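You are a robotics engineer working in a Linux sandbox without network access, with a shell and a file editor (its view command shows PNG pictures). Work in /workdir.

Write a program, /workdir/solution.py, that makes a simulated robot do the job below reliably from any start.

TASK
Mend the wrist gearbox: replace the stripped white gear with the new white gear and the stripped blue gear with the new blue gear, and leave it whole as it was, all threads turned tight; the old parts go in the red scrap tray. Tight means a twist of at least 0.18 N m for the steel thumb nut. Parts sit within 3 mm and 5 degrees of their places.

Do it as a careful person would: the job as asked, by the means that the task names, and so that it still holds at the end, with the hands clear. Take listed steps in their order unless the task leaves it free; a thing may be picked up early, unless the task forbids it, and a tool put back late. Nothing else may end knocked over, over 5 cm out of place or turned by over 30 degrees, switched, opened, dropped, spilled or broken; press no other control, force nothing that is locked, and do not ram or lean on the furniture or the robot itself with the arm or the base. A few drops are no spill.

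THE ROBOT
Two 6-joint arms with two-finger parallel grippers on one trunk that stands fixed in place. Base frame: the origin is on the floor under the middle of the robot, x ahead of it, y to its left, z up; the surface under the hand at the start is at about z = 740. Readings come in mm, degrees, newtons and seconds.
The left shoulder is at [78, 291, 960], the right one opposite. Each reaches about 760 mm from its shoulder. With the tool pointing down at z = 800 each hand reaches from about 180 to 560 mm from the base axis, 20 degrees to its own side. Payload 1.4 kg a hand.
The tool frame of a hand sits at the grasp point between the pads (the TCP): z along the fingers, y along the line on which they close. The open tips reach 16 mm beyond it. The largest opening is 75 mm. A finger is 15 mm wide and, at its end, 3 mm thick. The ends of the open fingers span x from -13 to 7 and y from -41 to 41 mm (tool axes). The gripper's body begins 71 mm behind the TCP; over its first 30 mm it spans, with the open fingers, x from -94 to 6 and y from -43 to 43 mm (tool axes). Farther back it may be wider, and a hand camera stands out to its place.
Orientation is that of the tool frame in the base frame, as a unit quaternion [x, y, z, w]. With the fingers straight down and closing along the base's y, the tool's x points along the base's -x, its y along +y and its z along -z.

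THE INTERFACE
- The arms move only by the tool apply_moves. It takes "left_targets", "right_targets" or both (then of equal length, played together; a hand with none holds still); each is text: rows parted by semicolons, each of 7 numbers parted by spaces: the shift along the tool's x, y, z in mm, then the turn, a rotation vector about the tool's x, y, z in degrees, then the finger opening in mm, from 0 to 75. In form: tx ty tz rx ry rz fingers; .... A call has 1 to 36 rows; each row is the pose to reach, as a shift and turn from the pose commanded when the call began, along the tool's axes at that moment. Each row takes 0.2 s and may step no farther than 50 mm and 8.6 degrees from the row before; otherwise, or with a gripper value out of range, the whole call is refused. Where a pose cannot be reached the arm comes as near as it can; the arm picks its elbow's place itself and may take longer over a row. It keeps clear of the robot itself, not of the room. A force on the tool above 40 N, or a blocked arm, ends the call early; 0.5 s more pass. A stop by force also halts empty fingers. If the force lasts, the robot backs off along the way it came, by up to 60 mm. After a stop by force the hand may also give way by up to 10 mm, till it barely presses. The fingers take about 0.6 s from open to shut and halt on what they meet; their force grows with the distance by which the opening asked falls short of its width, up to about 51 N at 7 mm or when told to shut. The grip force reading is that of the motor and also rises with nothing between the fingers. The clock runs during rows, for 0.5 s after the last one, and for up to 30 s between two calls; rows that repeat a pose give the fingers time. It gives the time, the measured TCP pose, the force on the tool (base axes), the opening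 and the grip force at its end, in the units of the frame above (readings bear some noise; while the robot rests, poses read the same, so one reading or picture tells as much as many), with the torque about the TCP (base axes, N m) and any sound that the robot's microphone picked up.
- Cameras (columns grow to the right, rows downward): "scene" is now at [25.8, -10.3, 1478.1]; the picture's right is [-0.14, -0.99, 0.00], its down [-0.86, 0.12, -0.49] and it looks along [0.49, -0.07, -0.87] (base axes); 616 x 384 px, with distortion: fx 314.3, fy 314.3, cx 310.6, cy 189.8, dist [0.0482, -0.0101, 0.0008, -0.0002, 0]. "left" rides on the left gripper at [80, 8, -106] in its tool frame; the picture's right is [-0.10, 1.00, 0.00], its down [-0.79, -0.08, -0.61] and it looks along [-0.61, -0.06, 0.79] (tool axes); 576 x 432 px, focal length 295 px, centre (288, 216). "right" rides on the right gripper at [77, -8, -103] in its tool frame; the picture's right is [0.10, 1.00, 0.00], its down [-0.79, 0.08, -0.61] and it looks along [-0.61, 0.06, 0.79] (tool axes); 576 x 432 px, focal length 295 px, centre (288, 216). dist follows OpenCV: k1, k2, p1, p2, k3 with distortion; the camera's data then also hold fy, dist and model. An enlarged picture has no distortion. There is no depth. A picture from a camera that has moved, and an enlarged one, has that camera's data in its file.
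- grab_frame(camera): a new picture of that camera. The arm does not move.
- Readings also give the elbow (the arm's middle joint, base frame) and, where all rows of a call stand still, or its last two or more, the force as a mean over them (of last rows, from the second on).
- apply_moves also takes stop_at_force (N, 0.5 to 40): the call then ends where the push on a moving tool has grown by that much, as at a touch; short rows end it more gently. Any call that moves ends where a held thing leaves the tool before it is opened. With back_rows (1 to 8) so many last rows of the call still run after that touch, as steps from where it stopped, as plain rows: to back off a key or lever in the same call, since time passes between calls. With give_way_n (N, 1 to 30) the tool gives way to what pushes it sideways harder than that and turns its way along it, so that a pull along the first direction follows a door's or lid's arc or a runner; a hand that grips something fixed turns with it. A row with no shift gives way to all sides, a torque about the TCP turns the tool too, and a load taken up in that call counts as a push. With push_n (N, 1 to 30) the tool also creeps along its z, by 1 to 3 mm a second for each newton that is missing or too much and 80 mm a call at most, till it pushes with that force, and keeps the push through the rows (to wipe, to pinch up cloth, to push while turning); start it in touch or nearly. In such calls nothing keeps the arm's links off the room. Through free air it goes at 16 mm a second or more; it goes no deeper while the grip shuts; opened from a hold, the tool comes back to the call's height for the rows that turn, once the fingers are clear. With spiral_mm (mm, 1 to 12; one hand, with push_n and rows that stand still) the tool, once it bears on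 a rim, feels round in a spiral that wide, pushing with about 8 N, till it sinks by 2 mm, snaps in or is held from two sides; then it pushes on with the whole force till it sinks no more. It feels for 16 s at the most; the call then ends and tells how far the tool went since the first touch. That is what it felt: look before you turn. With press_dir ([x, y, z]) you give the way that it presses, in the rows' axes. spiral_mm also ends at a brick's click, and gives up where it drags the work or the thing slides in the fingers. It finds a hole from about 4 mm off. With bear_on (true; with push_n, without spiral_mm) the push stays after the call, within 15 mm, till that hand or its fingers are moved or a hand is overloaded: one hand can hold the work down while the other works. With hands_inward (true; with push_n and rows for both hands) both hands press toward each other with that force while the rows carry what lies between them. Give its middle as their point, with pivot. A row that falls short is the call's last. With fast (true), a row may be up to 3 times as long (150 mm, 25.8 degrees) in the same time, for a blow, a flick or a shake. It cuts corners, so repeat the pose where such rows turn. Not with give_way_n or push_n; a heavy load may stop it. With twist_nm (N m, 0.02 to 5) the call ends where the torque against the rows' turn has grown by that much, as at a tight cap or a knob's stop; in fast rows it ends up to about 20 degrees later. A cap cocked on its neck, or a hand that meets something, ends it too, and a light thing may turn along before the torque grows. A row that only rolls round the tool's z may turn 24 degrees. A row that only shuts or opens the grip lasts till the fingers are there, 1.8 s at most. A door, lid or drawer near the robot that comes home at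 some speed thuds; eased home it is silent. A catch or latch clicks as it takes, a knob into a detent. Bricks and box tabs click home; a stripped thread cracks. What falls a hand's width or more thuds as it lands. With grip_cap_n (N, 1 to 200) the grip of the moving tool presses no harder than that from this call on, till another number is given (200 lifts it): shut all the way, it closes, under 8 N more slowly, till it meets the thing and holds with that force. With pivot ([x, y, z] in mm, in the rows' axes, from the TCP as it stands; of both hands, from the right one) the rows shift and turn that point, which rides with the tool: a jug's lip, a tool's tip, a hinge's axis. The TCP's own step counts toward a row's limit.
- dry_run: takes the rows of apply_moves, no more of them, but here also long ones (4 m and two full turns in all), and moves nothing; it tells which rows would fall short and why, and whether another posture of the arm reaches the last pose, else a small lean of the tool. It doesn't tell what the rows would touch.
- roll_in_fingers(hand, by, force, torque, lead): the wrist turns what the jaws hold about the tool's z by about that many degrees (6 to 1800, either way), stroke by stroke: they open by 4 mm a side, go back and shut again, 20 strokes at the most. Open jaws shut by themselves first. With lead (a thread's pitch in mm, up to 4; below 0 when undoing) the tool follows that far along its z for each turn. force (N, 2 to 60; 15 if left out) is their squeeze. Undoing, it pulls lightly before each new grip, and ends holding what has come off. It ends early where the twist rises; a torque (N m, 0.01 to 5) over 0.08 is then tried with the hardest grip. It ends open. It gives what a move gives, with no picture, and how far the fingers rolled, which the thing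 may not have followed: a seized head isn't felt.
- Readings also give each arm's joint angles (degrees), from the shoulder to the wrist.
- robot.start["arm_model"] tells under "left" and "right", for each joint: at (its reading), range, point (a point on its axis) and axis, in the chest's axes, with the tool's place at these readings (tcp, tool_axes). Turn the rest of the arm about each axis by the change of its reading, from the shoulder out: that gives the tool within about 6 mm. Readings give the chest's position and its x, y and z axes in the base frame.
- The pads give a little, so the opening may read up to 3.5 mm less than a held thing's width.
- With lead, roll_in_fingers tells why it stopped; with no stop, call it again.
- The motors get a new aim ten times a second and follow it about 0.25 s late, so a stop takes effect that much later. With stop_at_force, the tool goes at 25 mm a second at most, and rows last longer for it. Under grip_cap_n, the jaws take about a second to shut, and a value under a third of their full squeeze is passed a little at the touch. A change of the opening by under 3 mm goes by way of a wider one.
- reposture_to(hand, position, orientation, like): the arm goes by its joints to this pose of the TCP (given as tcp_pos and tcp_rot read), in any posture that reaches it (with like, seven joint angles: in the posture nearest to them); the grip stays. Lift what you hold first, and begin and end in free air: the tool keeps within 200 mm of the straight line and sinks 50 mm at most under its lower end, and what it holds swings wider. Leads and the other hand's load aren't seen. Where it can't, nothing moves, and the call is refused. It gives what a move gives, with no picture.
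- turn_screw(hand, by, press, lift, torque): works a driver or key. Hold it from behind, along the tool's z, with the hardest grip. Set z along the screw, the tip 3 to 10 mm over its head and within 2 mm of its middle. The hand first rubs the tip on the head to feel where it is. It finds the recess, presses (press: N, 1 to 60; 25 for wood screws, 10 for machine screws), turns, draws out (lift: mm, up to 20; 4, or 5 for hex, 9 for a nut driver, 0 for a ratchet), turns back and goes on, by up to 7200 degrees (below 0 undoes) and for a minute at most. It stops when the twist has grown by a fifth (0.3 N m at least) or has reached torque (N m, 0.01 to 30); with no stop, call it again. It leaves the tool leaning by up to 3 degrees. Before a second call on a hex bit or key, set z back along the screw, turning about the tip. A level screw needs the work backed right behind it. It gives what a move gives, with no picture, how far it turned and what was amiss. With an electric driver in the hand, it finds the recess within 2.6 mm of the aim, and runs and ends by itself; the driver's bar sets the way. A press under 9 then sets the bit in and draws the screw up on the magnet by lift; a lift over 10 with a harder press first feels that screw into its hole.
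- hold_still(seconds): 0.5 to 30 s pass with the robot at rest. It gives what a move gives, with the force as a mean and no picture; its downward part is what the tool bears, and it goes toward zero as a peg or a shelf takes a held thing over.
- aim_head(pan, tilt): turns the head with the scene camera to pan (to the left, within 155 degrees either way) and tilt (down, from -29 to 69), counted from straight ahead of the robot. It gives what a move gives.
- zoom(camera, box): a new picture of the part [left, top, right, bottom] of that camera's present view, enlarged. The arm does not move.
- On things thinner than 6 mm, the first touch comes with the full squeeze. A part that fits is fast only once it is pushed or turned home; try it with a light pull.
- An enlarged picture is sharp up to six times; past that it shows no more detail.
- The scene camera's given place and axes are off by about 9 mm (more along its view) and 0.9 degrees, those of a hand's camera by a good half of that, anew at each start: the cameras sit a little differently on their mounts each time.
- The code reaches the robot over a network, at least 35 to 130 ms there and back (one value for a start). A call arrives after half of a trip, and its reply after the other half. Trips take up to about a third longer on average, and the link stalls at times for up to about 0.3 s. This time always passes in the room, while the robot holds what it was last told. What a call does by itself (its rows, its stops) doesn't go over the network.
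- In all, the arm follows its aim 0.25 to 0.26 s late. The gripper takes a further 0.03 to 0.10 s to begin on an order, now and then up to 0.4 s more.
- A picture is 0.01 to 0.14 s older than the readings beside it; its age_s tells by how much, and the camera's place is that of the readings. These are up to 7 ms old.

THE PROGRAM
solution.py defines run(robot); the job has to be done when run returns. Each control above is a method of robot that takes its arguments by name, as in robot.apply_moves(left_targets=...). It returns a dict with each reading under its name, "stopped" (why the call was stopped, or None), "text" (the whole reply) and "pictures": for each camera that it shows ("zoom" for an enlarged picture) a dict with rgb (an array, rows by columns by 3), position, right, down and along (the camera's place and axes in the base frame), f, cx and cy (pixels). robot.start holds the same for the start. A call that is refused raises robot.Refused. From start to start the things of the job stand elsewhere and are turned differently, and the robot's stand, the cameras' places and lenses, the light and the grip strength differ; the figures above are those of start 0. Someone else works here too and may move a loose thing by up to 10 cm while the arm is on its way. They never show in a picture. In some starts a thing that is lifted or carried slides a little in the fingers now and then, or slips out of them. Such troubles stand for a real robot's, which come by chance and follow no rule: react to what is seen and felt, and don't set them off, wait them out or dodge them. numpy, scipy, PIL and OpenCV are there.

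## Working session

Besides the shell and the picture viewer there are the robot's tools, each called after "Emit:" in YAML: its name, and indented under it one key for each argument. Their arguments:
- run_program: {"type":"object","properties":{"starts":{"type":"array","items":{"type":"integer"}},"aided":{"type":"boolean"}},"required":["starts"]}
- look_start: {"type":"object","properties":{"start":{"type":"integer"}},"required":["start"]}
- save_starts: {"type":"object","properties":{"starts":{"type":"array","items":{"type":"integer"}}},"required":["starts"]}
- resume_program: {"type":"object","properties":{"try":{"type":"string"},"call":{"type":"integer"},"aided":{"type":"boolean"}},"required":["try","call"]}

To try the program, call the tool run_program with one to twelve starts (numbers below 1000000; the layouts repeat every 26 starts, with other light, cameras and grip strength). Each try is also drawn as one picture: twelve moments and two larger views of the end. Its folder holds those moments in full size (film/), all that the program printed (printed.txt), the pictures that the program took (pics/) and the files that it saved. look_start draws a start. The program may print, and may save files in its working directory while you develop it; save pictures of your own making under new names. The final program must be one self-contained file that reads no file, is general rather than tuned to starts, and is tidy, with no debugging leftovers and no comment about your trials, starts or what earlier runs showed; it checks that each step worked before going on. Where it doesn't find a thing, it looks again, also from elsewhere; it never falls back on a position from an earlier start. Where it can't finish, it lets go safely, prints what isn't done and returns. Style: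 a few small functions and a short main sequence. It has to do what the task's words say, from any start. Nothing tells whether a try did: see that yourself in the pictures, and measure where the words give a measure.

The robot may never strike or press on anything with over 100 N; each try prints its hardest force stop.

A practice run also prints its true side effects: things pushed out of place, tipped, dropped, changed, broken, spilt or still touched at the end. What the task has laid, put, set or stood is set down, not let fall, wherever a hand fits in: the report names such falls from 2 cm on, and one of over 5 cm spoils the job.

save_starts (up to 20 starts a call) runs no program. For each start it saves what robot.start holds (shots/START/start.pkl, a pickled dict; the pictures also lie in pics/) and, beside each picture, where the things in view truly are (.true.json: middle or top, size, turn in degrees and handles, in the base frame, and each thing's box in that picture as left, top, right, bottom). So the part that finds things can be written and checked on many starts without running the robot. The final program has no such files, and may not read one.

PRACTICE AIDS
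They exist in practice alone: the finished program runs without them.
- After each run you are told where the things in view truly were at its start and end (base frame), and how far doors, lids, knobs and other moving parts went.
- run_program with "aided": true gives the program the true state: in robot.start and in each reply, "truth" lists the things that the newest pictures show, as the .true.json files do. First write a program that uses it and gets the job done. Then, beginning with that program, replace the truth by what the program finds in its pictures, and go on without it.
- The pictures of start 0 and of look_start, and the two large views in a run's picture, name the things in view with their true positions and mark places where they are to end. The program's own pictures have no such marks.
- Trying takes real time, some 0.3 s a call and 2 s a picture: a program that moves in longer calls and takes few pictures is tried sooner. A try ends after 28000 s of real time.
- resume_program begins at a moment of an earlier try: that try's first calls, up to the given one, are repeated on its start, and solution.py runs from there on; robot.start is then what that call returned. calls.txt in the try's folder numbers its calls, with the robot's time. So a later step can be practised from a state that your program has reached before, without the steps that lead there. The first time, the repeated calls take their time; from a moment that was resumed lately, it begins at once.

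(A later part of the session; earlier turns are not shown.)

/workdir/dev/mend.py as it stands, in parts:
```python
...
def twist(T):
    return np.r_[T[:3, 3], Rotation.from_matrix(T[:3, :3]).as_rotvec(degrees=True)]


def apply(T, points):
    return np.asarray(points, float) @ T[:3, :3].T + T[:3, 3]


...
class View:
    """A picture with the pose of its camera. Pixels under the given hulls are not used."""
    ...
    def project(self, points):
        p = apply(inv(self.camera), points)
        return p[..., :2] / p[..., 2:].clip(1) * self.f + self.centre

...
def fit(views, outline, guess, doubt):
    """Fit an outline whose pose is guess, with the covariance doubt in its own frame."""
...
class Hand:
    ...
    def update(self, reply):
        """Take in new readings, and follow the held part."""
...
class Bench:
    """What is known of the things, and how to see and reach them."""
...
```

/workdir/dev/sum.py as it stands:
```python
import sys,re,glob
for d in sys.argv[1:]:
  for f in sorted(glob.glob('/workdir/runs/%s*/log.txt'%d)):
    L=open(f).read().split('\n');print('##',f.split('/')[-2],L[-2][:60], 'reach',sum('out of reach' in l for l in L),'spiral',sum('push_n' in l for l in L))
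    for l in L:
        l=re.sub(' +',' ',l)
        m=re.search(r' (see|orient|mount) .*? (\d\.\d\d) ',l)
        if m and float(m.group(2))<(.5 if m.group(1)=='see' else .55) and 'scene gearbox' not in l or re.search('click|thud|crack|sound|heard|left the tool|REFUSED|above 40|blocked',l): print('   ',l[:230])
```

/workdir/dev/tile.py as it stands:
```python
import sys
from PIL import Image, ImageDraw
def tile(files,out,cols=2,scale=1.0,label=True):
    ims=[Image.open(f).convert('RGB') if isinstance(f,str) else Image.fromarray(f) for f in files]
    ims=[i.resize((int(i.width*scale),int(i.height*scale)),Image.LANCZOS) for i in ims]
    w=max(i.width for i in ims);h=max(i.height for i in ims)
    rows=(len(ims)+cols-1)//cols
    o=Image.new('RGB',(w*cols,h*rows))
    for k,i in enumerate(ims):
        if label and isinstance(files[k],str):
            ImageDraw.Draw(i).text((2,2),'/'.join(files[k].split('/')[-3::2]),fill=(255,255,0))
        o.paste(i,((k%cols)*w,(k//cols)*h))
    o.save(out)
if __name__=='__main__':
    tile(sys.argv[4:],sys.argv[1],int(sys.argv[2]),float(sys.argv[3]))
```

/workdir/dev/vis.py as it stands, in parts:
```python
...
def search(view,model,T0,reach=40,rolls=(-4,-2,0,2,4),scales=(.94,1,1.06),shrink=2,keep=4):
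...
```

Emit:
run_program:
  starts: [57,68,1,3,4,6,17,19]
  aided: true

```text
start 57: the program ran to its end; ended at 877 s after 459 calls; force stops 0; side effects: none; picture: runs/022_start57/film.png
truly, at the start (base frame, mm): white gear middle [565.0, 20.0, 759.0], turned 180.0 degrees; blue gear middle [433.0, 227.0, 755.0], turned -168.0 degrees; brass gear middle [490.0, -182.0, 809.0], turned -90.0 degrees; bearing bar middle [490.0, -150.0, 824.0], turned -90.0 degrees; steel thumb nut middle [490.0, -62.0, 835.0], turned -90.0 degrees; steel thumb nut middle [490.0, -238.0, 835.0], turned -90.0 degrees; stripped white gear middle [490.0, -119.0, 800.0], turned -90.0 degrees; stripped blue gear middle [490.0, -150.0, 804.0], turned -90.0 degrees; red scrap tray top [490.0, -440.0, 744.0], turned -90.0 degrees; red scrap tray middle [490.0, -440.0, 754.0], turned -90.0 degrees
truly, at the end (base frame, mm): white gear middle [490.0, -119.0, 800.0], turned 172.0 degrees; blue gear middle [490.0, -150.0, 804.0], turned 154.0 degrees; brass gear middle [490.0, -182.0, 809.0], turned -90.0 degrees; bearing bar middle [489.0, -150.0, 824.0], turned -90.0 degrees; steel thumb nut middle [490.0, -62.0, 835.0], turned 30.0 degrees; steel thumb nut middle [490.0, -238.0, 835.0], turned 59.0 degrees; stripped white gear middle [490.0, -470.0, 763.0], turned -122.0 degrees; stripped blue gear middle [488.0, -410.0, 759.0], turned -110.0 degrees; red scrap tray top [490.0, -440.0, 744.0], turned -90.0 degrees; red scrap tray middle [490.0, -440.0, 754.0], turned -90.0 degrees
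457 done

start 68: the program ran to its end; ended at 929 s after 499 calls; force stops 0; side effects: none; picture: runs/022_start68/film.png
truly, at the start (base frame, mm): white gear middle [747.0, 54.0, 759.0], turned -3.0 degrees; blue gear middle [638.0, 11.0, 755.0], turned -126.0 degrees; brass gear middle [490.0, -182.0, 809.0], turned -90.0 degrees; bearing bar middle [490.0, -150.0, 824.0], turned -90.0 degrees; steel thumb nut middle [490.0, -62.0, 835.0], turned -90.0 degrees; steel thumb nut middle [490.0, -238.0, 835.0], turned -90.0 degrees; stripped white gear middle [490.0, -119.0, 800.0], turned -90.0 degrees; stripped blue gear middle [490.0, -150.0, 804.0], turned -90.0 degrees; red scrap tray top [490.0, -440.0, 744.0], turned -90.0 degrees; red scrap tray middle [490.0, -440.0, 754.0], turned -90.0 degrees
truly, at the end (base frame, mm): white gear middle [490.0, -119.0, 800.0], turned -104.0 degrees; blue gear middle [490.0, -150.0, 804.0], turned -121.0 degrees; brass gear middle [490.0, -182.0, 809.0], turned -90.0 degrees; bearing bar middle [490.0, -150.0, 824.0], turned -90.0 degrees; steel thumb nut middle [490.0, -62.0, 835.0], turned 39.0 degrees; steel thumb nut middle [490.0, -238.0, 835.0], turned 55.0 degrees; stripped white gear middle [491.0, -470.0, 763.0], turned -121.0 degrees; stripped blue gear middle [489.0, -408.0, 759.0], turned -109.0 degrees; red scrap tray top [490.0, -440.0, 744.0], turned -90.0 degrees; red scrap tray middle [490.0, -440.0, 754.0], turned -90.0 degrees
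496 done

start 1: the program ran to its end; ended at 838 s after 466 calls; force stops 0; side effects: none; picture: runs/022_start1/film.png
truly, at the start (base frame, mm): white gear middle [398.0, 24.0, 759.0], turned -134.0 degrees; blue gear middle [575.0, -83.0, 755.0], turned 101.0 degrees; brass gear middle [490.0, -132.0, 809.0], turned -90.0 degrees; bearing bar middle [490.0, -100.0, 824.0], turned -90.0 degrees; steel thumb nut middle [490.0, -12.0, 835.0], turned -90.0 degrees; steel thumb nut middle [490.0, -188.0, 835.0], turned -90.0 degrees; stripped white gear middle [490.0, -69.0, 800.0], turned -90.0 degrees; stripped blue gear middle [490.0, -100.0, 804.0], turned -90.0 degrees; red scrap tray top [490.0, -390.0, 744.0], turned -90.0 degrees; red scrap tray middle [490.0, -390.0, 754.0], turned -90.0 degrees
truly, at the end (base frame, mm): white gear middle [490.0, -68.0, 800.0], turned -149.0 degrees; blue gear middle [490.0, -100.0, 804.0], turned 104.0 degrees; brass gear middle [490.0, -131.0, 809.0], turned -84.0 degrees; bearing bar middle [490.0, -101.0, 824.0], turned -90.0 degrees; steel thumb nut middle [490.0, -12.0, 835.0], turned 26.0 degrees; steel thumb nut middle [490.0, -188.0, 835.0], turned 58.0 degrees; stripped white gear middle [491.0, -421.0, 763.0], turned -121.0 degrees; stripped blue gear middle [489.0, -360.0, 759.0], turned -109.0 degrees; red scrap tray top [490.0, -390.0, 744.0], turned -90.0 degrees; red scrap tray middle [490.0, -390.0, 754.0], turned -90.0 degrees
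248 the new blue gear is not where it was
463 done

start 3: the program ran to its end; ended at 883 s after 479 calls; force stops 0; side effects: none; picture: runs/022_start3/film.png
truly, at the start (base frame, mm): white gear middle [515.0, 283.0, 759.0], turned 161.0 degrees; blue gear middle [367.0, 131.0, 755.0], turned 6.0 degrees; brass gear middle [490.0, 18.0, 809.0], turned -90.0 degrees; bearing bar middle [490.0, 50.0, 824.0], turned -90.0 degrees; steel thumb nut middle [490.0, 138.0, 835.0], turned -90.0 degrees; steel thumb nut middle [490.0, -38.0, 835.0], turned -90.0 degrees; stripped white gear middle [490.0, 81.0, 800.0], turned -90.0 degrees; stripped blue gear middle [490.0, 50.0, 804.0], turned -90.0 degrees; red scrap tray top [490.0, -240.0, 744.0], turned -90.0 degrees; red scrap tray middle [490.0, -240.0, 754.0], turned -90.0 degrees
truly, at the end (base frame, mm): white gear middle [490.0, 81.0, 800.0], turned 152.0 degrees; blue gear middle [490.0, 50.0, 804.0], turned 62.0 degrees; brass gear middle [490.0, 18.0, 809.0], turned -88.0 degrees; bearing bar middle [490.0, 49.0, 824.0], turned -90.0 degrees; steel thumb nut middle [490.0, 138.0, 835.0], turned 54.0 degrees; steel thumb nut middle [490.0, -38.0, 835.0], turned 49.0 degrees; stripped white gear middle [490.0, -272.0, 763.0], turned -111.0 degrees; stripped blue gear middle [489.0, -209.0, 759.0], turned -89.0 degrees; red scrap tray top [490.0, -240.0, 744.0], turned -90.0 degrees; red scrap tray middle [490.0, -240.0, 754.0], turned -90.0 degrees
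17 the right camera does not make out the gearbox
477 done

start 4: the program ran to its end; ended at 896 s after 464 calls; force stops 0; side effects: none; picture: runs/022_start4/film.png
truly, at the start (base frame, mm): white gear middle [345.0, 274.0, 759.0], turned -6.0 degrees; blue gear middle [386.0, -2.0, 755.0], turned 58.0 degrees; brass gear middle [490.0, -82.0, 809.0], turned -90.0 degrees; bearing bar middle [490.0, -50.0, 824.0], turned -90.0 degrees; steel thumb nut middle [490.0, 38.0, 835.0], turned -90.0 degrees; steel thumb nut middle [490.0, -138.0, 835.0], turned -90.0 degrees; stripped white gear middle [490.0, -19.0, 800.0], turned -90.0 degrees; stripped blue gear middle [490.0, -50.0, 804.0], turned -90.0 degrees; red scrap tray top [490.0, -340.0, 744.0], turned -90.0 degrees; red scrap tray middle [490.0, -340.0, 754.0], turned -90.0 degrees
truly, at the end (base frame, mm): white gear middle [490.0, -19.0, 800.0], turned 44.0 degrees; blue gear middle [490.0, -50.0, 804.0], turned 34.0 degrees; brass gear middle [490.0, -82.0, 809.0], turned -105.0 degrees; bearing bar middle [491.0, -51.0, 824.0], turned -90.0 degrees; steel thumb nut middle [490.0, 38.0, 835.0], turned 52.0 degrees; steel thumb nut middle [490.0, -138.0, 835.0], turned 69.0 degrees; stripped white gear middle [490.0, -370.0, 763.0], turned -104.0 degrees; stripped blue gear middle [490.0, -311.0, 759.0], turned -108.0 degrees; red scrap tray top [490.0, -340.0, 744.0], turned -90.0 degrees; red scrap tray middle [490.0, -340.0, 754.0], turned -90.0 degrees
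462 done

start 6: the program ran to its end; ended at 911 s after 470 calls; force stops 0; side effects: none; picture: runs/022_start6/film.png
truly, at the start (base frame, mm): white gear middle [562.0, 266.0, 759.0], turned 156.0 degrees; blue gear middle [588.0, 352.0, 755.0], turned -68.0 degrees; brass gear middle [490.0, 18.0, 809.0], turned -90.0 degrees; bearing bar middle [490.0, 50.0, 824.0], turned -90.0 degrees; steel thumb nut middle [490.0, 138.0, 835.0], turned -90.0 degrees; steel thumb nut middle [490.0, -38.0, 835.0], turned -90.0 degrees; stripped white gear middle [490.0, 81.0, 800.0], turned -90.0 degrees; stripped blue gear middle [490.0, 50.0, 804.0], turned -90.0 degrees; red scrap tray top [490.0, -240.0, 744.0], turned -90.0 degrees; red scrap tray middle [490.0, -240.0, 754.0], turned -90.0 degrees
truly, at the end (base frame, mm): white gear middle [490.0, 81.0, 800.0], turned 151.0 degrees; blue gear middle [490.0, 50.0, 804.0], turned -52.0 degrees; brass gear middle [490.0, 18.0, 809.0], turned -71.0 degrees; bearing bar middle [490.0, 50.0, 824.0], turned -90.0 degrees; steel thumb nut middle [490.0, 138.0, 835.0], turned 47.0 degrees; steel thumb nut middle [490.0, -38.0, 835.0], turned 170.0 degrees; stripped white gear middle [484.0, -271.0, 763.0], turned -99.0 degrees; stripped blue gear middle [484.0, -210.0, 759.0], turned -89.0 degrees; red scrap tray top [490.0, -240.0, 744.0], turned -90.0 degrees; red scrap tray middle [490.0, -240.0, 754.0], turned -90.0 degrees
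467 done

start 17: the program ran to its end; ended at 525 s after 310 calls; force stops 1, the hardest at 42 N; side effects: gear blue is still touched; picture: runs/022_start17/film.png
truly, at the start (base frame, mm): white gear middle [410.0, -33.0, 759.0], turned 103.0 degrees; blue gear middle [592.0, -33.0, 755.0], turned -165.0 degrees; brass gear middle [490.0, -132.0, 809.0], turned -90.0 degrees; bearing bar middle [490.0, -100.0, 824.0], turned -90.0 degrees; steel thumb nut middle [490.0, -12.0, 835.0], turned -90.0 degrees; steel thumb nut middle [490.0, -188.0, 835.0], turned -90.0 degrees; stripped white gear middle [490.0, -69.0, 800.0], turned -90.0 degrees; stripped blue gear middle [490.0, -100.0, 804.0], turned -90.0 degrees; red scrap tray top [490.0, -390.0, 744.0], turned -90.0 degrees; red scrap tray middle [490.0, -390.0, 754.0], turned -90.0 degrees
truly, at the end (base frame, mm): white gear middle [490.0, -69.0, 800.0], turned 80.0 degrees; blue gear middle [361.0, 124.0, 799.0], turned -78.0 degrees; brass gear middle [416.0, 53.0, 750.0], turned -95.0 degrees; bearing bar middle [375.0, -188.0, 744.0], turned -90.0 degrees; steel thumb nut middle [343.0, -47.0, 747.0], turned 119.0 degrees; steel thumb nut middle [358.0, 14.0, 747.0], turned 140.0 degrees; stripped white gear middle [491.0, -422.0, 763.0], turned -123.0 degrees; stripped blue gear middle [490.0, -359.0, 759.0], turned -112.0 degrees; leaflet middle [770.0, -59.0, 873.0], turned -97.0 degrees
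250 the right arm was stopped: stopped in row 4 (right hand): the force on the tool passed its limit at 42 N (the readings are from after the stop); the commanded pose is now the measured one
251 the new blue gear slipped out of the fingers
274 the new blue gear has shifted in the fingers
280 the new blue gear has shifted in the fingers
286 the new blue gear has shifted in the fingers
292 the new blue gear has shifted in the fingers
298 the new blue gear has shifted in the fingers
304 the new blue gear has shifted in the fingers
304 STOPPED in step 10 fit the new blue gear Stuck('the new blue gear cannot be brought to the gearbox')
310 the new blue gear has shifted in the fingers

start 19: the program ran to its end; ended at 346 s after 167 calls; force stops 0; side effects: none; picture: runs/022_start19/film.png
truly, at the start (base frame, mm): white gear middle [421.0, 277.0, 759.0], turned 98.0 degrees; blue gear middle [599.0, -116.0, 755.0], turned -165.0 degrees; brass gear middle [490.0, -82.0, 809.0], turned -90.0 degrees; bearing bar middle [490.0, -50.0, 824.0], turned -90.0 degrees; steel thumb nut middle [490.0, 38.0, 835.0], turned -90.0 degrees; steel thumb nut middle [490.0, -138.0, 835.0], turned -90.0 degrees; stripped white gear middle [490.0, -19.0, 800.0], turned -90.0 degrees; stripped blue gear middle [490.0, -50.0, 804.0], turned -90.0 degrees; red scrap tray top [490.0, -340.0, 744.0], turned -90.0 degrees; red scrap tray middle [490.0, -340.0, 754.0], turned -90.0 degrees
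truly, at the end (base frame, mm): white gear middle [421.0, 277.0, 759.0], turned 98.0 degrees; blue gear middle [599.0, -116.0, 755.0], turned -165.0 degrees; brass gear middle [490.0, -82.0, 809.0], turned -90.0 degrees; bearing bar middle [310.0, -136.0, 744.0], turned -90.0 degrees; steel thumb nut middle [385.0, -34.0, 747.0], turned 58.0 degrees; steel thumb nut middle [342.0, 3.0, 747.0], turned 113.0 degrees; stripped white gear middle [490.0, -19.0, 800.0], turned -89.0 degrees; stripped blue gear middle [490.0, -50.0, 804.0], turned -92.0 degrees; red scrap tray top [490.0, -340.0, 744.0], turned -90.0 degrees; red scrap tray middle [490.0, -340.0, 754.0], turned -90.0 degrees
158 the brass gear slipped out of the fingers
159 the right arm was stopped: stopped in row 2 (right hand): the held thing left the tool; the commanded pose is now the measured one
167 STOPPED in step 6 take the brass gear off Stuck('no hand can take the brass gear')
```

```bash
cd /workdir; python3 dev/sum.py 022; awk '$1>=240 && $1<=275' runs/022_start17/log.txt | cut -c1-200 | sed 's/  */ /g'; echo; awk '$1>=152 && $1<=168' runs/022_start19/log.txt | cut -c1-250 | sed 's/  */ /g'
```

```text
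## 022_start1  466   838 end real 1304 reach 0 spiral 0
     75 157 see right left thumb nut 0.47 [383.5 -60.5 785.8] lean [-0.4 0.4] d [-0.5 -0.2 0.2 -0.2 0.2 -0. ] est-true [-1.7 -0.9 1.3]
     248 451 see right new blue gear 0.12 [572.2 -59.4 742.9] lean [0.6 0.7] d [-3.4 24.8 2.9 0.6 0.6 2. ] est-true [-3.9 74.5 2.4]
## 022_start17  310   524 end real 821 reach 4 spiral 0
     251 467 . r app 4 -50 -5 -105 -0 0 -0 0 => [585.8 -35.1 848.6] o 0.0 F [-0. -0. 1.] Mz 0.0 e14 right hand out of reach, approached as far as the arm can: row 3 (row 3: the arm can't take that pose from this posture; short by 29.0
     273 497 see right new blue gear 0.17 [ 457.2 -110.5 848.3] lean [2.1 0.5] d [0.7 1.1 0.9 2.1 0.4 0.7] est-true [-8.1 -3.3 -1.2]
     274 497 see right new blue gear 0.17 [ 457.5 -112.6 847.1] lean [-2.1 0.1] d [ 1. -0.9 -0.3 -2.2 -0. -1.4] est-true [-7.8 -4.3 -2.4]
     279 501 see right new blue gear 0.17 [ 458.1 -109.7 846.2] lean [-1.2 0.9] d [ 1.6 1.7 -0.8 -1.2 0.7 0.4] est-true [-7. -1.7 -2.3]
     280 501 see right new blue gear 0.18 [ 457.9 -109.7 846.3] lean [-1.1 2. ] d [ 1.4 1.7 -0.7 -1.2 1.9 0.1] est-true [-7. -1.6 -2.2]
     285 505 see right new blue gear 0.17 [ 456.9 -111. 847.6] lean [1.3 1.9] d [1.3 1.8 0.1 1.2 1.9 0.2] est-true [-7. -2.6 -1.9]
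     286 505 see right new blue gear 0.18 [ 456.6 -113.9 847. ] lean [-3.8 -0.2] d [ 1.1 -1.2 -0.4 -3.9 -0.5 -2.5] est-true [-7.8 -4.2 -2.5]
     291 510 see right new blue gear 0.17 [ 456.8 -110.9 846.9] lean [-1. 1.9] d [ 0.8 1.4 -0.4 -1. 1.8 0.8] est-true [-8.1 -1.9 -1.6]
     292 510 see right new blue gear 0.17 [ 460. -112.2 845.8] lean [-6.5 0. ] d [ 4.1 0. -1.5 -6.5 -0.3 -3.8] est-true [-5.3 -1.9 -2.8]
     297 514 see right new blue gear 0.17 [ 456.5 -110.9 847.1] lean [-1.5 1. ] d [ 0.3 1.5 -0.4 -1.6 0.8 -0.2] est-true [-8.6 -1.7 -2.4]
     298 514 see right new blue gear 0.17 [ 460. -112.4 846. ] lean [-6.7 0.9] d [ 3.7 -0. -1.4 -6.8 0.5 -3.7] est-true [-5.2 -2. -3.6]
     303 518 see right new blue gear 0.19 [ 458.2 -111.1 847.8] lean [1.3 0.8] d [ 1.7 1.3 0.3 1.3 0.7 -0.3] est-true [-7. -2.7 -1.7]
     304 518 see right new blue gear 0.19 [ 460.2 -112.5 846. ] lean [-6.9 0.8] d [ 3.8 -0.1 -1.4 -7. 0.5 -4. ] est-true [-4.9 -2. -3.6]
     309 524 see right new blue gear 0.13 [324.6 102.5 784. ] lean [-0. -0.8] d [-0.7 2. -0.7 0. -0.9 -0.3] est-true [-4.3 -8.9 -0.5]
     310 524 see right new blue gear 0.16 [328.5 107.8 794. ] lean [ 8.7 -0.5] d [ 3.3 7.4 9.4 8.7 -0.5 -1. ] est-true [-0.2 -5.8 9.3]
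## 022_start19  167   345 end real 496 reach 0 spiral 0
     159 339 . r app 2 -18 0 -41 -0 -0 0 0 => [488. -84.4 865.6] o 0.0 F [1. 1. 1.] Mz 0.02 e79 stopped in row 2 (right hand): the held thing left the tool; the commanded pose is now the measured one
     159 339 PRINT the right arm was stopped: stopped in row 2 (right hand): the held thing left the tool; the commanded pose is now the measured one
     167 345 see scene brass gear 0.44 [529.2 -70.2 745.4] lean [-0.1 0.4] d [ 1.2 1.8 5.4 -0.1 0.4 3.8] est-true [ 38.3 -5.5 -53.6]
## 022_start3  479   883 end real 1365 reach 0 spiral 0
     17 22 orient right 0.42 d [ 0. 0. 0. -0. 0. 0.] off [ 0. 0. 0. -0. 0. 0.]
## 022_start4  464   896 end real 1315 reach 0 spiral 0
## 022_start57  459   877 end real 1369 reach 1 spiral 1
## 022_start6  470   911 end real 1323 reach 0 spiral 2
     17 23 orient right 0.50 d [-24.7 1.8 -10.7 0.4 -0.2 1.7] off [-24.7 1.8 -10.7 0.4 -0.2 1.7]
## 022_start68  499   929 end real 1390 reach 0 spiral 1
     76 159 see right left thumb nut 0.49 [368.1 -81.6 783.6] lean [-0.9 0.3] d [-0.1 -0.3 0.1 -0.5 0.2 -0. ] est-true [-0.3 2.9 1.1]
 240 454 . r rep 1 => [487.5 -66.8 905.8] o 25.4 F [2. 1. 1.] Mz 0.0 e70 
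 241 455 . r app 3 -92 -1 38 -4 -6 -12 35 => [578.6 -38.3 907. ] o 35.5 F [-2. -2. 0.] Mz -0.03 e18 right hand out of reach, approached as far as the arm can: row 3 (row 3: the arm can't take th
 242 456 . r rep 1 => [579. -37.9 907.9] o 35.5 F [-1. 0. 0.] Mz -0.03 e17 
 243 457 . r app 4 33 5 77 -0 -0 -1 35 => [584.8 -33.9 822.2] o 35.5 F [ 8. 4. -0.] Mz -0.07 e42 
 245 458 see right new blue gear 0.76 [560. -46. 740.3] lean [0.1 0.4] d [3.4 0.2 0.3 0.1 0.4 0. ] est-true [ 0.7 -0.1 -0.2]
 246 460 . r app 1 4 -1 15 0 0 -0 25 => [588.3 -33.6 809.3] o 25.4 F [-4. -3. 0.] Mz 0.0 e42 
 247 462 . r app 8 14 2 27 -0 0 -0 25 {'stop_at_force': 8} => [588.7 -33.4 799.6] o 25.4 F [-1. -0. -1.] Mz -0.03 e43 stopped in row 4 (right hand)
 248 463 . r app 6 9 1 19 -0 0 -0 25 {'stop_at_force': 12} => [590. -33.7 781.2] o 25.4 F [ 8. 4. -2.] Mz 0.04 e44 
 249 464 . r app 1 0 0 0 -0 0 -0 0 => [590.2 -33.7 780.9] o 11.3 F [-4. -2. 1.] Mz -0.02 e43 
 249 464 > put right gearbox
 249 464 > install right
 250 466 . r app 5 -61 -8 -111 -0 0 -0 0 => [584.6 -34.6 791.4] o 11.2 F [11. 6. -5.] Mz 0.0 e35 right hand out of reach, approached as far as the arm can: row 4 (row 4: the arm can't take that 
 250 466 PRINT the right arm was stopped: stopped in row 4 (right hand): the force on the tool passed its limit at 42 N (the readings are from after the stop); the commanded pose is now the measured
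 250 466 > put right gearbox
 250 466 > install right
 251 467 . r app 4 -50 -5 -105 -0 0 -0 0 => [585.8 -35.1 848.6] o 0.0 F [-0. -0. 1.] Mz 0.0 e14 right hand out of reach, approached as far as the arm can: row 3 (row 3: the arm can't take that p
 251 467 PRINT the new blue gear slipped out of the fingers
 251 467 > pick new blue gear gearbox
 251 467 > find new blue gear
 252 468 . r app 2 -26 -3 -53 0 -0 0 0 => [583.6 -36.5 851.6] o 0.0 F [ 0. 0. -1.] Mz 0.0 e16 right hand out of reach, approached as far as the arm can: row 1 (row 1: the arm can't take that pos
 253 469 . r rep 1 => [583. -36.6 850.4] o 0.0 F [ 1. 1. -0.] Mz 0.02 e16 stops so far: 1, the hardest at 42 N
 254 473 . r app 19 401 -200 -293 19 2 37 0 => [ 270.1 -458.4 949.8] o 0.0 F [-2. 2. -1.] Mz -0.02 e126 stops so far: 1, the hardest at 42 N
 259 474 see scene new blue gear 0.69 [560.4 -34.2 737.2] lean [-0.1 1.9] d [ 4.4 -0.2 -2.8 -0. 1.9 4.3] est-true [-0.6 -0.3 -3.3]
 260 483 . r app 14 -202 487 113 -14 -11 -24 35 => [583. -20.5 908.8] o 34.9 F [-8. -6. -1.] Mz 0.04 e38 stops so far: 1, the hardest at 42 N
 261 484 . r app 4 45 6 70 -0 0 -0 35 => [585. -20.3 825.8] o 34.9 F [0. 0. 0.] Mz -0.01 e53 stops so far: 1, the hardest at 42 N
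 263 485 see right new blue gear 0.76 [561.3 -34.7 739.5] lean [-0.2 0.5] d [ 2.9 -0.7 -0.5 -0.2 0.5 -0.1] est-true [ 0. -0.8 -1. ]
 264 486 . r app 1 6 -0 14 0 0 -0 25 => [588.2 -21.3 808.8] o 25.0 F [-5. -2. 1.] Mz -0.01 e53 stops so far: 1, the hardest at 42 N
 265 489 . r app 8 17 2 25 0 0 -0 25 {'stop_at_force': 8} => [589. -20.5 785.1] o 25.0 F [-2. -1. -1.] Mz 0.0 e55 stops so far: 1, the hardest at 42 N stopped in row 8 (right hand)
 266 490 . r app 2 4 0 6 -0 0 -0 25 {'stop_at_force': 12} => [589. -20.2 779.7] o 25.0 F [-6. -3. 1.] Mz -0.02 e55 stops so far: 1, the hardest at 42 N
 267 491 . r app 1 -0 -0 0 0 0 0 0 => [589.4 -20. 780. ] o 11.9 F [2. 2. 1.] Mz -0.02 e55 stops so far: 1, the hardest at 42 N
 267 491 > put right gearbox
 267 491 > install right
 268 492 . r app 5 -72 -8 -104 0 0 0 0 => [589.5 -18.8 906. ] o 11.3 F [6. 4. 1.] Mz 0.02 e30 stops so far: 1, the hardest at 42 N
 269 493 . r rep 1 => [589.8 -18. 906.5] o 11.3 F [-4. -1. -1.] Mz 0.03 e28 stops so far: 1, the hardest at 42 N
 270 494 . r app 4 104 -46 -68 2 -0 2 0 => [483.6 -98. 904.1] o 11.3 F [5. 2. 0.] Mz 0.04 e95 stops so far: 1, the hardest at 42 N
 271 496 . r app 2 11 1 17 0 0 -0 0 => [484.1 -97.6 886. ] o 11.3 F [0. 0. 1.] Mz 0.0 e98 stops so far: 1, the hardest at 42 N
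 273 497 see right new blue gear 0.17 [ 457.2 -110.5 848.3] lean [2.1 0.5] d [0.7 1.1 0.9 2.1 0.4 0.7] est-true [-8.1 -3.3 -1.2]
 274 497 see right new blue gear 0.17 [ 457.5 -112.6 847.1] lean [-2.1 0.1] d [ 1. -0.9 -0.3 -2.2 -0. -1.4] est-true [-7.8 -4.3 -2.4]
 274 497 PRINT the new blue gear has shifted in the fingers
 274 497 > put right gearbox
 274 497 > install right
 275 498 . r app 1 -11 -1 -16 0 -0 0 0 => [483.7 -97.2 902.8] o 11.3 F [-1. -1. -1.] Mz 0.04 e96 stops so far: 1, the hardest at 42 N

 152 330 . r app 2 12 -0 28 -0 0 0 36 => [486.1 -82.9 878.9] o 35.6 F [-0. 0. 0.] Mz 0.0 e77 
 155 331 orient right 0.61 d [-0.5 1.6 0.4 -0.1 -0. 0.3] off [ 0.6 15.6 -1.8 -1.6 0.9 0.5]
 156 335 . r app 13 21 -2 46 0 -0 0 36 {'stop_at_force': 8} => [487.5 -83.7 828.3] o 35.6 F [3. 2. 0.] Mz 0.04 e83 
 157 336 . r app 1 -0 -0 0 0 -0 -0 0 => [487.2 -84.5 827.7] o 23.0 F [1. 1. 1.] Mz 0.01 e84 
 157 336 > draw_off right brass gear
 158 338 . r app 8 -15 0 -34 -0 -0 0 0 {'stop_at_force': 20} => [487.8 -84.3 862.1] o 0.0 F [-0. -1. -2.] Mz 0.0 e79 
 158 338 PRINT the brass gear slipped out of the fingers
 158 338 > pick brass gear table
 158 338 > find brass gear
 159 339 . r app 2 -18 0 -41 -0 -0 0 0 => [488. -84.4 865.6] o 0.0 F [1. 1. 1.] Mz 0.02 e79 stopped in row 2 (right hand): the held thing left the tool; the commanded pose is now the measured one
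 159 339 PRINT the right arm was stopped: stopped in row 2 (right hand): the held thing left the tool; the commanded pose is now the measured one
 159 339 > pick brass gear table
 159 339 > find brass gear
 160 340 . r app 2 -17 -0 -38 0 -0 0 0 => [488.6 -84. 904.5] o 0.0 F [-2. -1. -2.] Mz 0.0 e72 
 161 340 . r rep 1 => [488.4 -84. 904.1] o 0.0 F [2. 1. 1.] Mz 0.0 e72 
 162 344 . r app 17 419 1 -232 30 0 68 0 => [ 236.5 -488.9 947.8] o 0.0 F [-1. 2. -1.] Mz 0.0 e124 
 167 345 see scene brass gear 0.44 [529.2 -70.2 745.4] lean [-0.1 0.4] d [ 1.2 1.8 5.4 -0.1 0.4 3.8] est-true [ 38.3 -5.5 -53.6]
 167 345 PRINT STOPPED in step 6 take the brass gear off Stuck('no hand can take the brass gear')
 167 345 end real 496
```

```bash
cd /workdir; python3 dev/tile.py /tmp/a.png 3 1 runs/022_start17/ov/{0245,0263,0273}.jpg runs/022_start1/ov/0248.jpg runs/022_start3/ov/0017.jpg runs/022_start6/ov/0017.jpg;  awk '$1>=243 && $1<=262' runs/022_start1/log.txt | cut -c1-160 | sed 's/  */ /g' | grep -v ' \. '; sed -n 250p runs/022_start17/calls.txt; grep "^ 250 " runs/022_start17/log.txt | head -1 | cut -c180-600
```

```text
 248 451 see right new blue gear 0.12 [572.2 -59.4 742.9] lean [0.6 0.7] d [-3.4 24.8 2.9 0.6 0.6 2. ] est-true [-3.9 74.5 2.4]
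 248 451 PRINT the new blue gear is not where it was
 248 451 > pick new blue gear gearbox
 248 451 > find new blue gear
 255 458 see scene new blue gear 0.66 [ 576.9 -134.7 736.3] lean [0. 0.4] d [ 4.9 -0.7 -3.7 0. 0.4 -0.8] est-true [ 0.9 -0.6 -4.2]
 259 467 see right new blue gear 0.73 [ 576.2 -136.3 738.5] lean [-0.2 0.4] d [ 2. -2.2 -1.5 -0.2 0.4 -0.1] est-true [ 0.3 -2.2 -2. ]
 262 471 > put right gearbox
 262 471 > install right
250 465.7 s apply_moves
 arm can't take that pose from this posture; short by 6.0 mm and 0.0 degrees) stops so far: 1, the hardest at 42 N stopped in row 4 (right hand): the force on the tool passed its limit
```

View /tmp/a.png

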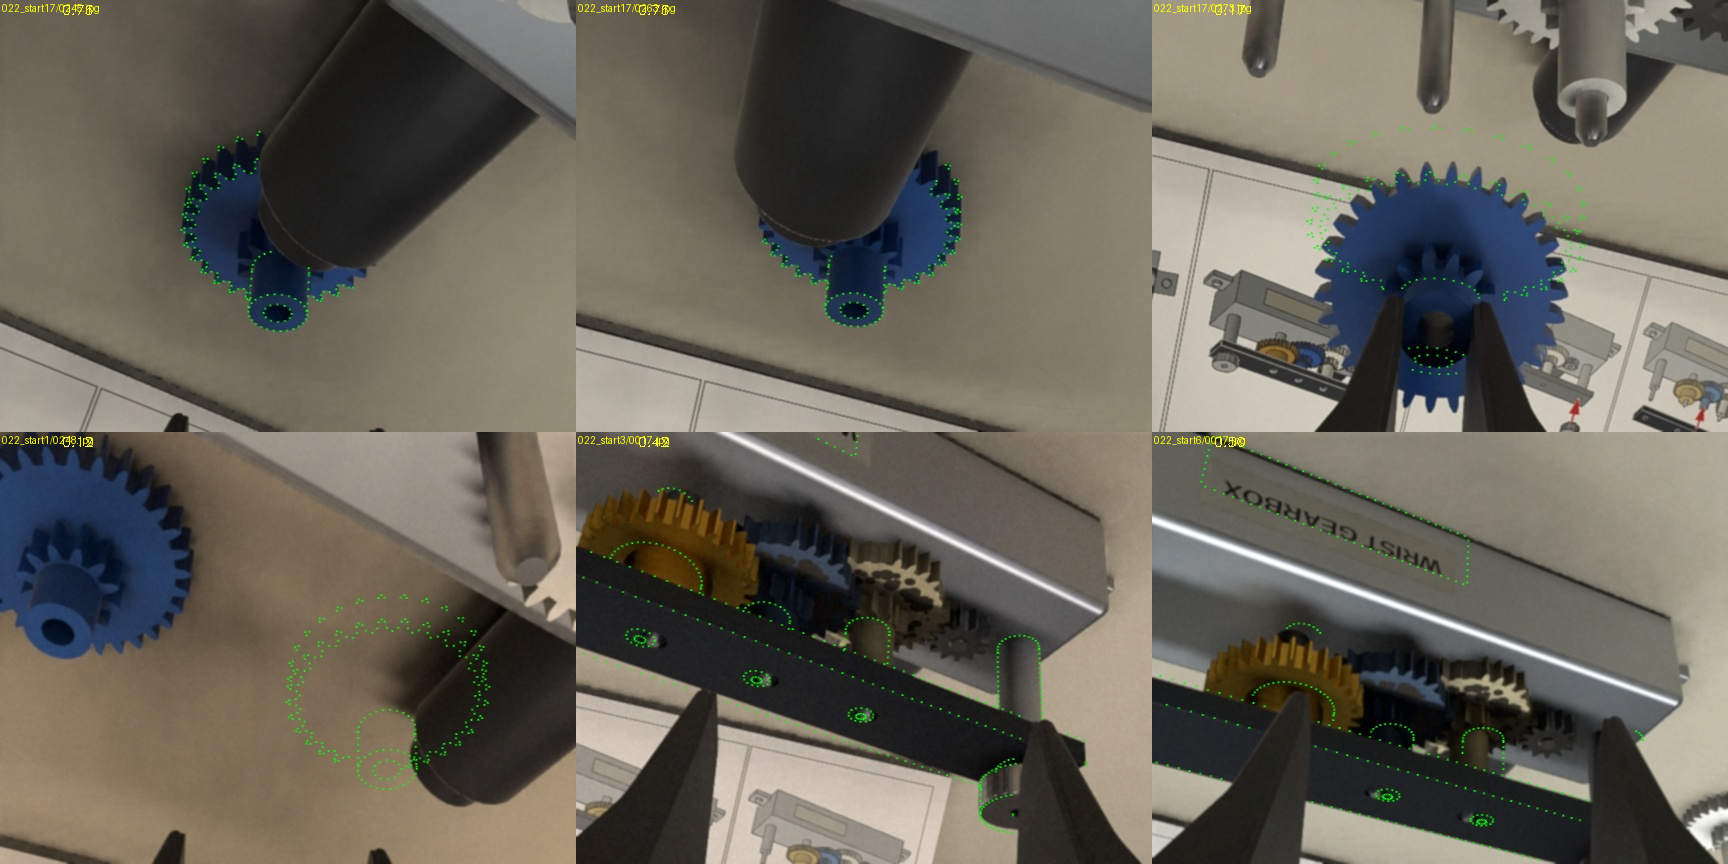

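```bash
cd /workdir; cat > dev/replay.py <<'E'
import sys;sys.path.insert(0,'/workdir/dev')
import gzip,pickle,numpy as np,cv2,mend
from mend import *
np.set_printoptions(precision=1,suppress=True,linewidth=200)
def load(f):
    vs,ol,guess,doubt=pickle.load(gzip.open(f));out=[]
    for d in vs:
        v=View.__new__(View);v.__dict__.update(d);v.image=cv2.GaussianBlur(v.raw.astype(np.float32),(0,0),.8);out.append(v)
    return out,ol,guess,doubt
def draw(v,pts,im=None,col=(0,255,0)):
    im=np.ascontiguousarray(v.raw).copy() if im is None else im
    for p in v.project(pts):
        if abs(p).max()<5000: cv2.circle(im,(int(round(p[0]*16)),int(round(p[1]*16))),6,col,-1,cv2.LINE_AA,4)
    return im
def ck(f):
    import os;c=os.getcwd();os.chdir('/tmp');import harness;os.chdir(c);mend.fit=harness._fit;Bench.see=harness._see
    return pickle.load(open(f,'rb'))[0]
E
cat > /tmp/t.py <<'E'
import sys;sys.path.insert(0,'/workdir/dev')
from replay import *
from tile import tile
import time
ims=[]
for s in (3,6):
    vs,ol,g,d=load('runs/022_start%d/ov/0017.pkl.gz'%s)
    t=time.time();T,sc,_=fit(vs,ol,g,d);print(sc,twist(inv(g)@T),np.sqrt(np.diag(d)),time.time()-t)
    ims.append(draw(vs[0],apply(T,ol[:,:3]),draw(vs[0],apply(g,ol[:,:3]),None,(255,0,0))))
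    T,sc,_=fit(vs,ol,T,d/4);print(sc,twist(inv(g)@T))
    ims.append(draw(vs[0],apply(T,ol[:,:3])))
b=ck('runs/022_start17/ck10.pkl')
for n in(245,263):
    vs,ol,g,d=load('runs/022_start17/ov/%04d.pkl.gz'%n);im=None
    for x,col in((32,(255,0,0)),(78,(0,255,0)),(88,(255,255,0))):
        a=np.linspace(0,6.28,80);im=draw(vs[0],apply(b.box.pose,np.c_[0*a+x,63+15*np.cos(a),22+15*np.sin(a)]),im,col)
    ims.append(im)
tile(ims,'/tmp/a.png',3)
E
python3 /tmp/t.py
```

```text
0.41664021873015483 [ -2.6 -30.9  -5.8   0.3   1.3  -4. ] [30.3 31.  23.6  3.5  3.3  3.9] 0.33826112747192383
0.6601830004591044 [ -1.3 -28.   -9.2  -0.2   3.   -4.9]
0.49920822734247694 [24.9 -5.8  9.9 -0.5  0.4 -1.8] [30.2 31.1 23.   3.5  3.3  3.9] 0.2667062282562256
0.5047229413342685 [25.  -5.9  9.6 -0.4  0.7 -1.8]
```

View /tmp/a.png

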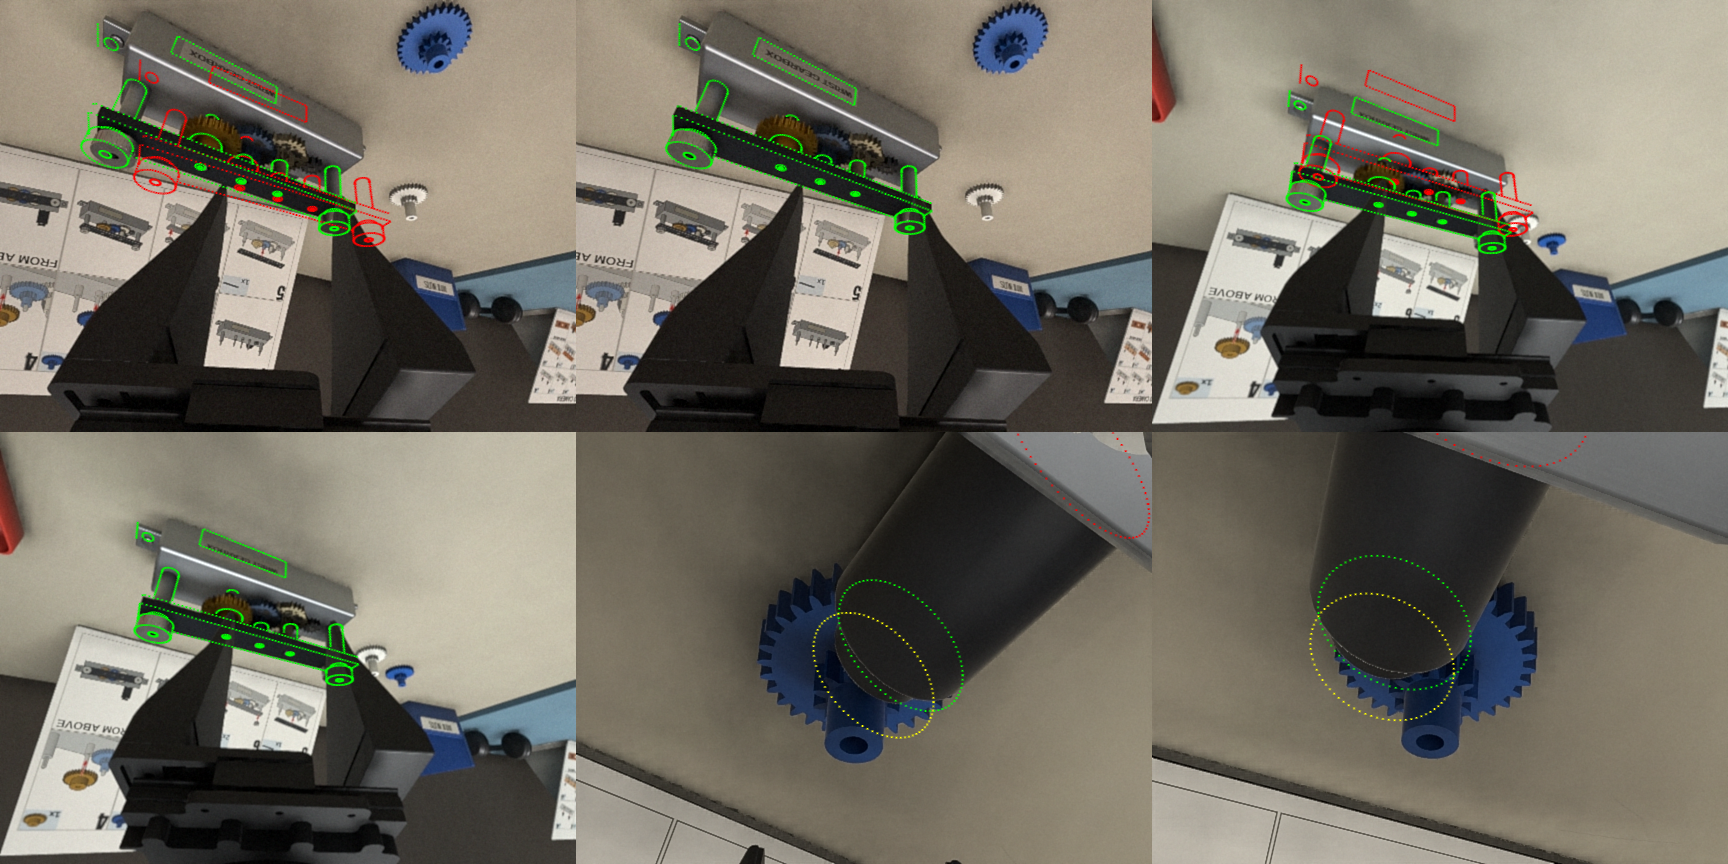

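```bash
cd /workdir; grep -E "right .*(orient|see|mount)|(orient|see|mount) right" runs/022_start6/log.txt | cut -c1-170 | sed 's/  */ /g' | head -24; echo; cat > dev/slides.py <<'E'
import sys,re,glob,numpy as np
for d in sys.argv[1:]:
  for f in sorted(glob.glob('/workdir/runs/%s*/log.txt'%d)):
    prev=''
    for l in open(f):
        if re.search(r' > (install|set_down|release|pick)',l): prev=l.split()[3]
        m=re.search(r' see (left|right) (.*?) (\d\.\d\d) .* d \[(.*?)\]',l)
        if m and prev in('install','set_down') and float(m.group(3))>.4:
            v=np.array(m.group(4).split(),float)
            if np.linalg.norm(v[:3])>3.5 or np.linalg.norm(v[3:5])>2.5: print(f.split('/')[-2],l.split()[0],m.group(2),m.group(3),v)
E
python3 dev/slides.py 022; grep -B8 -A6 push_n runs/022_start6/log.txt | cut -c1-150 | sed 's/  */ /g' | head -40
```

```text
 15 23 mount right 0.73 [ 87.2 -5.9 -115.4]
 17 23 orient right 0.50 d [-24.7 1.8 -10.7 0.4 -0.2 1.7] off [-24.7 1.8 -10.7 0.4 -0.2 1.7]
 22 28 orient right 0.67 d [-4.5 1.5 5.8 -0.5 2.7 -0.2] off [-27.6 4.8 -5.2 0.1 2.1 1.4]
 26 33 orient right 0.64 d [ 0. -5. -0.8 -0.8 0.2 0.2] off [-26.5 -3.4 -8.3 -1. 2.3 1.7]
 88 184 orient right 0.67 d [-3.4 -0.1 4.1 -0.3 -1.1 0.7] off [-29.2 1.8 -5.1 -0.7 1.2 2.5]
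 118 293 see right right thumb nut 0.57 [308.6 61.1 785.9] lean [ 1.2 -0.3] d [-0.6 2.4 0.1 1.4 -0.5 0. ] est-true [ 5.8 5.4 -6.6]
 123 300 see right right thumb nut 0.77 [305.7 58.3 734.5] lean [0.1 1.5] d [-2.2 -1.4 0.8 -0.1 1.2 0. ] est-true [ 4.1 5.7 -5. ]
 172 374 orient right 0.71 d [-4.6 1.2 -3.8 0.4 0.7 0.3] off [-30.9 0.9 -5.9 -0.7 2.3 2.7]
 182 389 see right red scrap tray 0.85 [ 459.1 -227.7 731.2] lean [0.5 1.8] d [-2.1 7.3 -8.8 0.5 1.8 0.6] est-true [-3. 6.7 -9.1]
 187 394 see right stripped blue gear 0.54 [ 460.3 -197.4 789.1] lean [0.7 0.8] d [ 2.8 1. -1.1 0.7 0.6 -2.2] est-true [ 0.2 6. -6.4]
 192 402 see right stripped blue gear 0.71 [ 456.6 -197.3 737.2] lean [0.6 1. ] d [-1.9 1.1 1.1 0.3 1.1 -0.5] est-true [ 0.6 7.1 -7.3]
 198 413 orient right 0.74 d [ 1.7 -0.8 1.5 -0.1 -0.5 -0.2] off [-28.2 -0.3 -5.4 -1.3 1.7 2.6]
 208 429 see right red scrap tray 0.85 [ 460.5 -231. 730.8] lean [0.1 1.4] d [ 1.5 -3.3 -9.2 0.1 1.4 -0.4] est-true [-1.6 3.5 -9.4]
 213 434 see right stripped white gear 0.55 [ 465.4 -261.7 791. ] lean [1.3 0.2] d [ 5.7 0. 0.4 1.3 0.2 -4.2] est-true [ 1.8 3.4 -8. ]
 218 442 see right stripped white gear 0.77 [ 457.9 -261.1 736.8] lean [0.3 0.4] d [-1.8 0. 1.8 0.2 0.1 0. ] est-true [ 1.4 4.3 -7.2]
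 281 528 see right brass gear 0.66 [376.2 103.7 736.9] lean [0. 0.7] d [ 7.4 4.4 -3.1 0. 0.7 0.2] est-true [ 6.8 3.7 -3.1]
 289 539 see right brass gear 0.69 [464.5 21.4 842. ] lean [-0.9 0.8] d [ 2.6 0.1 0.3 -0.2 0.6 -0.2] est-true [ 1.7 3. -1. ]
 291 539 orient right 0.63 d [ 0.2 -1.8 0.1 -0.1 -0.1 -0.2] off [-27.9 0.2 -4. -0.3 1.2 2.4]
 306 559 see right brass gear 0.63 [462.2 25.3 798. ] lean [0.2 0.9] d [-2.8 0.1 1. -0.1 1.2 0.5] est-true [ 1.4 1.7 -1. ]
 436 795 orient right 0.68 d [-0.3 1.8 2. 0.1 -0.4 0.1] off [-29.8 2.6 -3.1 -0.4 1. 2.5]
 463 900 . r app 20 -11 3 2 45 -2 111 0 {'twist_nm': 0.22} => [485.2 -45.6 850.5] o 24.8 F [-4. -1. 0.] Mz -0.04 e72 stopped in row 7 (right hand): the torque grew b

022_start4 344 left thumb nut 0.63 [ 1.2  5.6 -1.1 -0.6 -0.1 -0. ]
022_start6 213 stripped white gear 0.55 [ 5.7  0.   0.4  1.3  0.2 -4.2]
022_start6 322 bearing bar 0.82 [ 4.5  0.   0.2 -0.1 -1.6  0.2]
022_start68 253 new white gear 0.68 [-0.1 -4.   0.3 -0.2 -0.4  1.4]
 295 544 . r app 2 1 0 2 -0 0 0 0 => [485. 19.1 861.8] o 23.1 F [-2. -2. -2.] Mz 0.01 e59 
 296 545 . r app 2 1 0 1 -0 0 -0 0 => [483.8 18.4 859.8] o 23.1 F [ 3. 2. -0.] Mz 0.01 e59 
 297 546 . r app 2 -1 -0 -0 0 0 -0 0 => [484.7 19. 859.6] o 23.1 F [ 7. 4. -2.] Mz 0.05 e58 
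 298 547 . r app 2 0 -0 -1 0 -0 0 0 => [484. 18.6 859.9] o 23.1 F [ 7. 5. -2.] Mz -0.02 e58 
 298 547 < line_up brass gear to seat [-0.5 0.1 32.2 -0.1 0.1 18.8]
 298 547 > slide_on right
 299 548 . r app 13 15 0 33 0 0 0 0 {'stop_at_force': 8} => [484.5 18.1 856.6] o 23.1 F [3. 1. 1.] Mz -0.01 e60 stopped in row 4 (right hand)
 300 550 . r app 11 13 1 30 -0 0 -0 0 {'stop_at_force': 9} => [483.6 17.4 856. ] o 23.1 F [-5. -3. 0.] Mz 0.01 e59 stopped in row 3 (right hand)
 301 554 . r app 3 0 0 0 0 -0 0 0 {'push_n': 8} => [487.1 19.5 826.2] o 23.1 F [1. 0. 0.] Mz 0.01 e63 the right tool went since the first touch: 
 302 555 . r app 1 1 0 2 -0 -0 -0 0 {'stop_at_force': 10} => [487.2 19.3 825.7] o 23.1 F [ 1. -0. 4.] Mz 0.01 e63 
 302 555 < slide_on brass gear to seat [ 4.1 1.2 -2. 0.3 -0.4 18.6]
 302 555 > release right gearbox
 303 556 . r app 1 0 -0 0 -0 -0 -0 36 => [487.5 19. 826.6] o 36.1 F [-0. -1. -0.] Mz 0.0 e63 
 304 558 . r app 4 -18 -1 -41 0 0 -0 36 => [487. 19.4 866.3] o 36.1 F [3. 1. 0.] Mz 0.02 e58 
 306 559 see right brass gear 0.63 [462.2 25.3 798. ] lean [0.2 0.9] d [-2.8 0.1 1. -0.1 1.2 0.5] est-true [ 1.4 1.7 -1. ]
--
 328 591 . l app 2 1 -1 2 0 -0 -0 0 => [490.6 58.2 858.7] o 29.2 F [ 2. -2. -1.] Mz -0.02 e56 
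 329 592 . l app 2 -1 1 -1 -0 -0 0 0 => [491.8 57.7 859.6] o 29.2 F [ 0. -0. -1.] Mz -0.01 e56 
 330 593 . l app 2 -0 -0 -1 0 0 0 0 => [492.6 56.7 862.8] o 29.2 F [ 2. -1. -1.] Mz -0.02 e55 
 331 594 . l app 2 2 -1 2 0 0 -0 0 => [490. 58.6 857.8] o 29.2 F [ 1. -1. -1.] Mz -0.02 e57 
 331 594 < line_up bearing bar to seat [-1.6 0.7 20.5 0. 0.1 -0.1]
 331 594 > slide_on left
 332 595 . l app 9 9 1 23 0 -0 -0 0 {'stop_at_force': 8} => [490.1 58.5 857.3] o 29.2 F [-6. 3. -2.] Mz 0.02 e57 stopped in row 3 (left hand)
 333 596 . l app 9 9 1 22 0 -0 -0 0 {'stop_at_force': 9} => [489.8 58.1 857.1] o 29.2 F [-3. 2. 1.] Mz -0.03 e57 stopped in row 3 (left hand)
 334 603 . l app 3 0 0 0 0 -0 -0 0 {'push_n': 8} => [491.9 59.2 837. ] o 29.2 F [ 1. -1. 3.] Mz -0.01 e60 the left tool went since the first tou
 335 604 . l app 2 1 0 4 0 -0 0 0 {'stop_at_force': 10} => [491.7 59.4 836.1] o 29.2 F [-1. 1. 6.] Mz 0.01 e61 
 335 604 < slide_on bearing bar to seat [-0.1 1.4 -1.1 -0.6 -0.3 -0.2]
 335 604 > release left gearbox
 336 606 . l app 1 -0 0 -0 0 0 -0 43 => [491.9 59.3 837.2] o 43.4 F [-0. -0. 0.] Mz 0.03 e61 
 337 607 . l app 4 -17 -1 -42 0 0 0 43 => [491.3 60.1 875.2] o 43.4 F [-1. 0. -1.] Mz -0.01 e54 
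 339 608 see left bearing bar 0.75 [461.4 57.9 820.5] lean [ 0. -0.5] d [ 0.7 0.9 1.5 0.6 -0.2 0.2] est-true [0.6 2.4 0.5]
```

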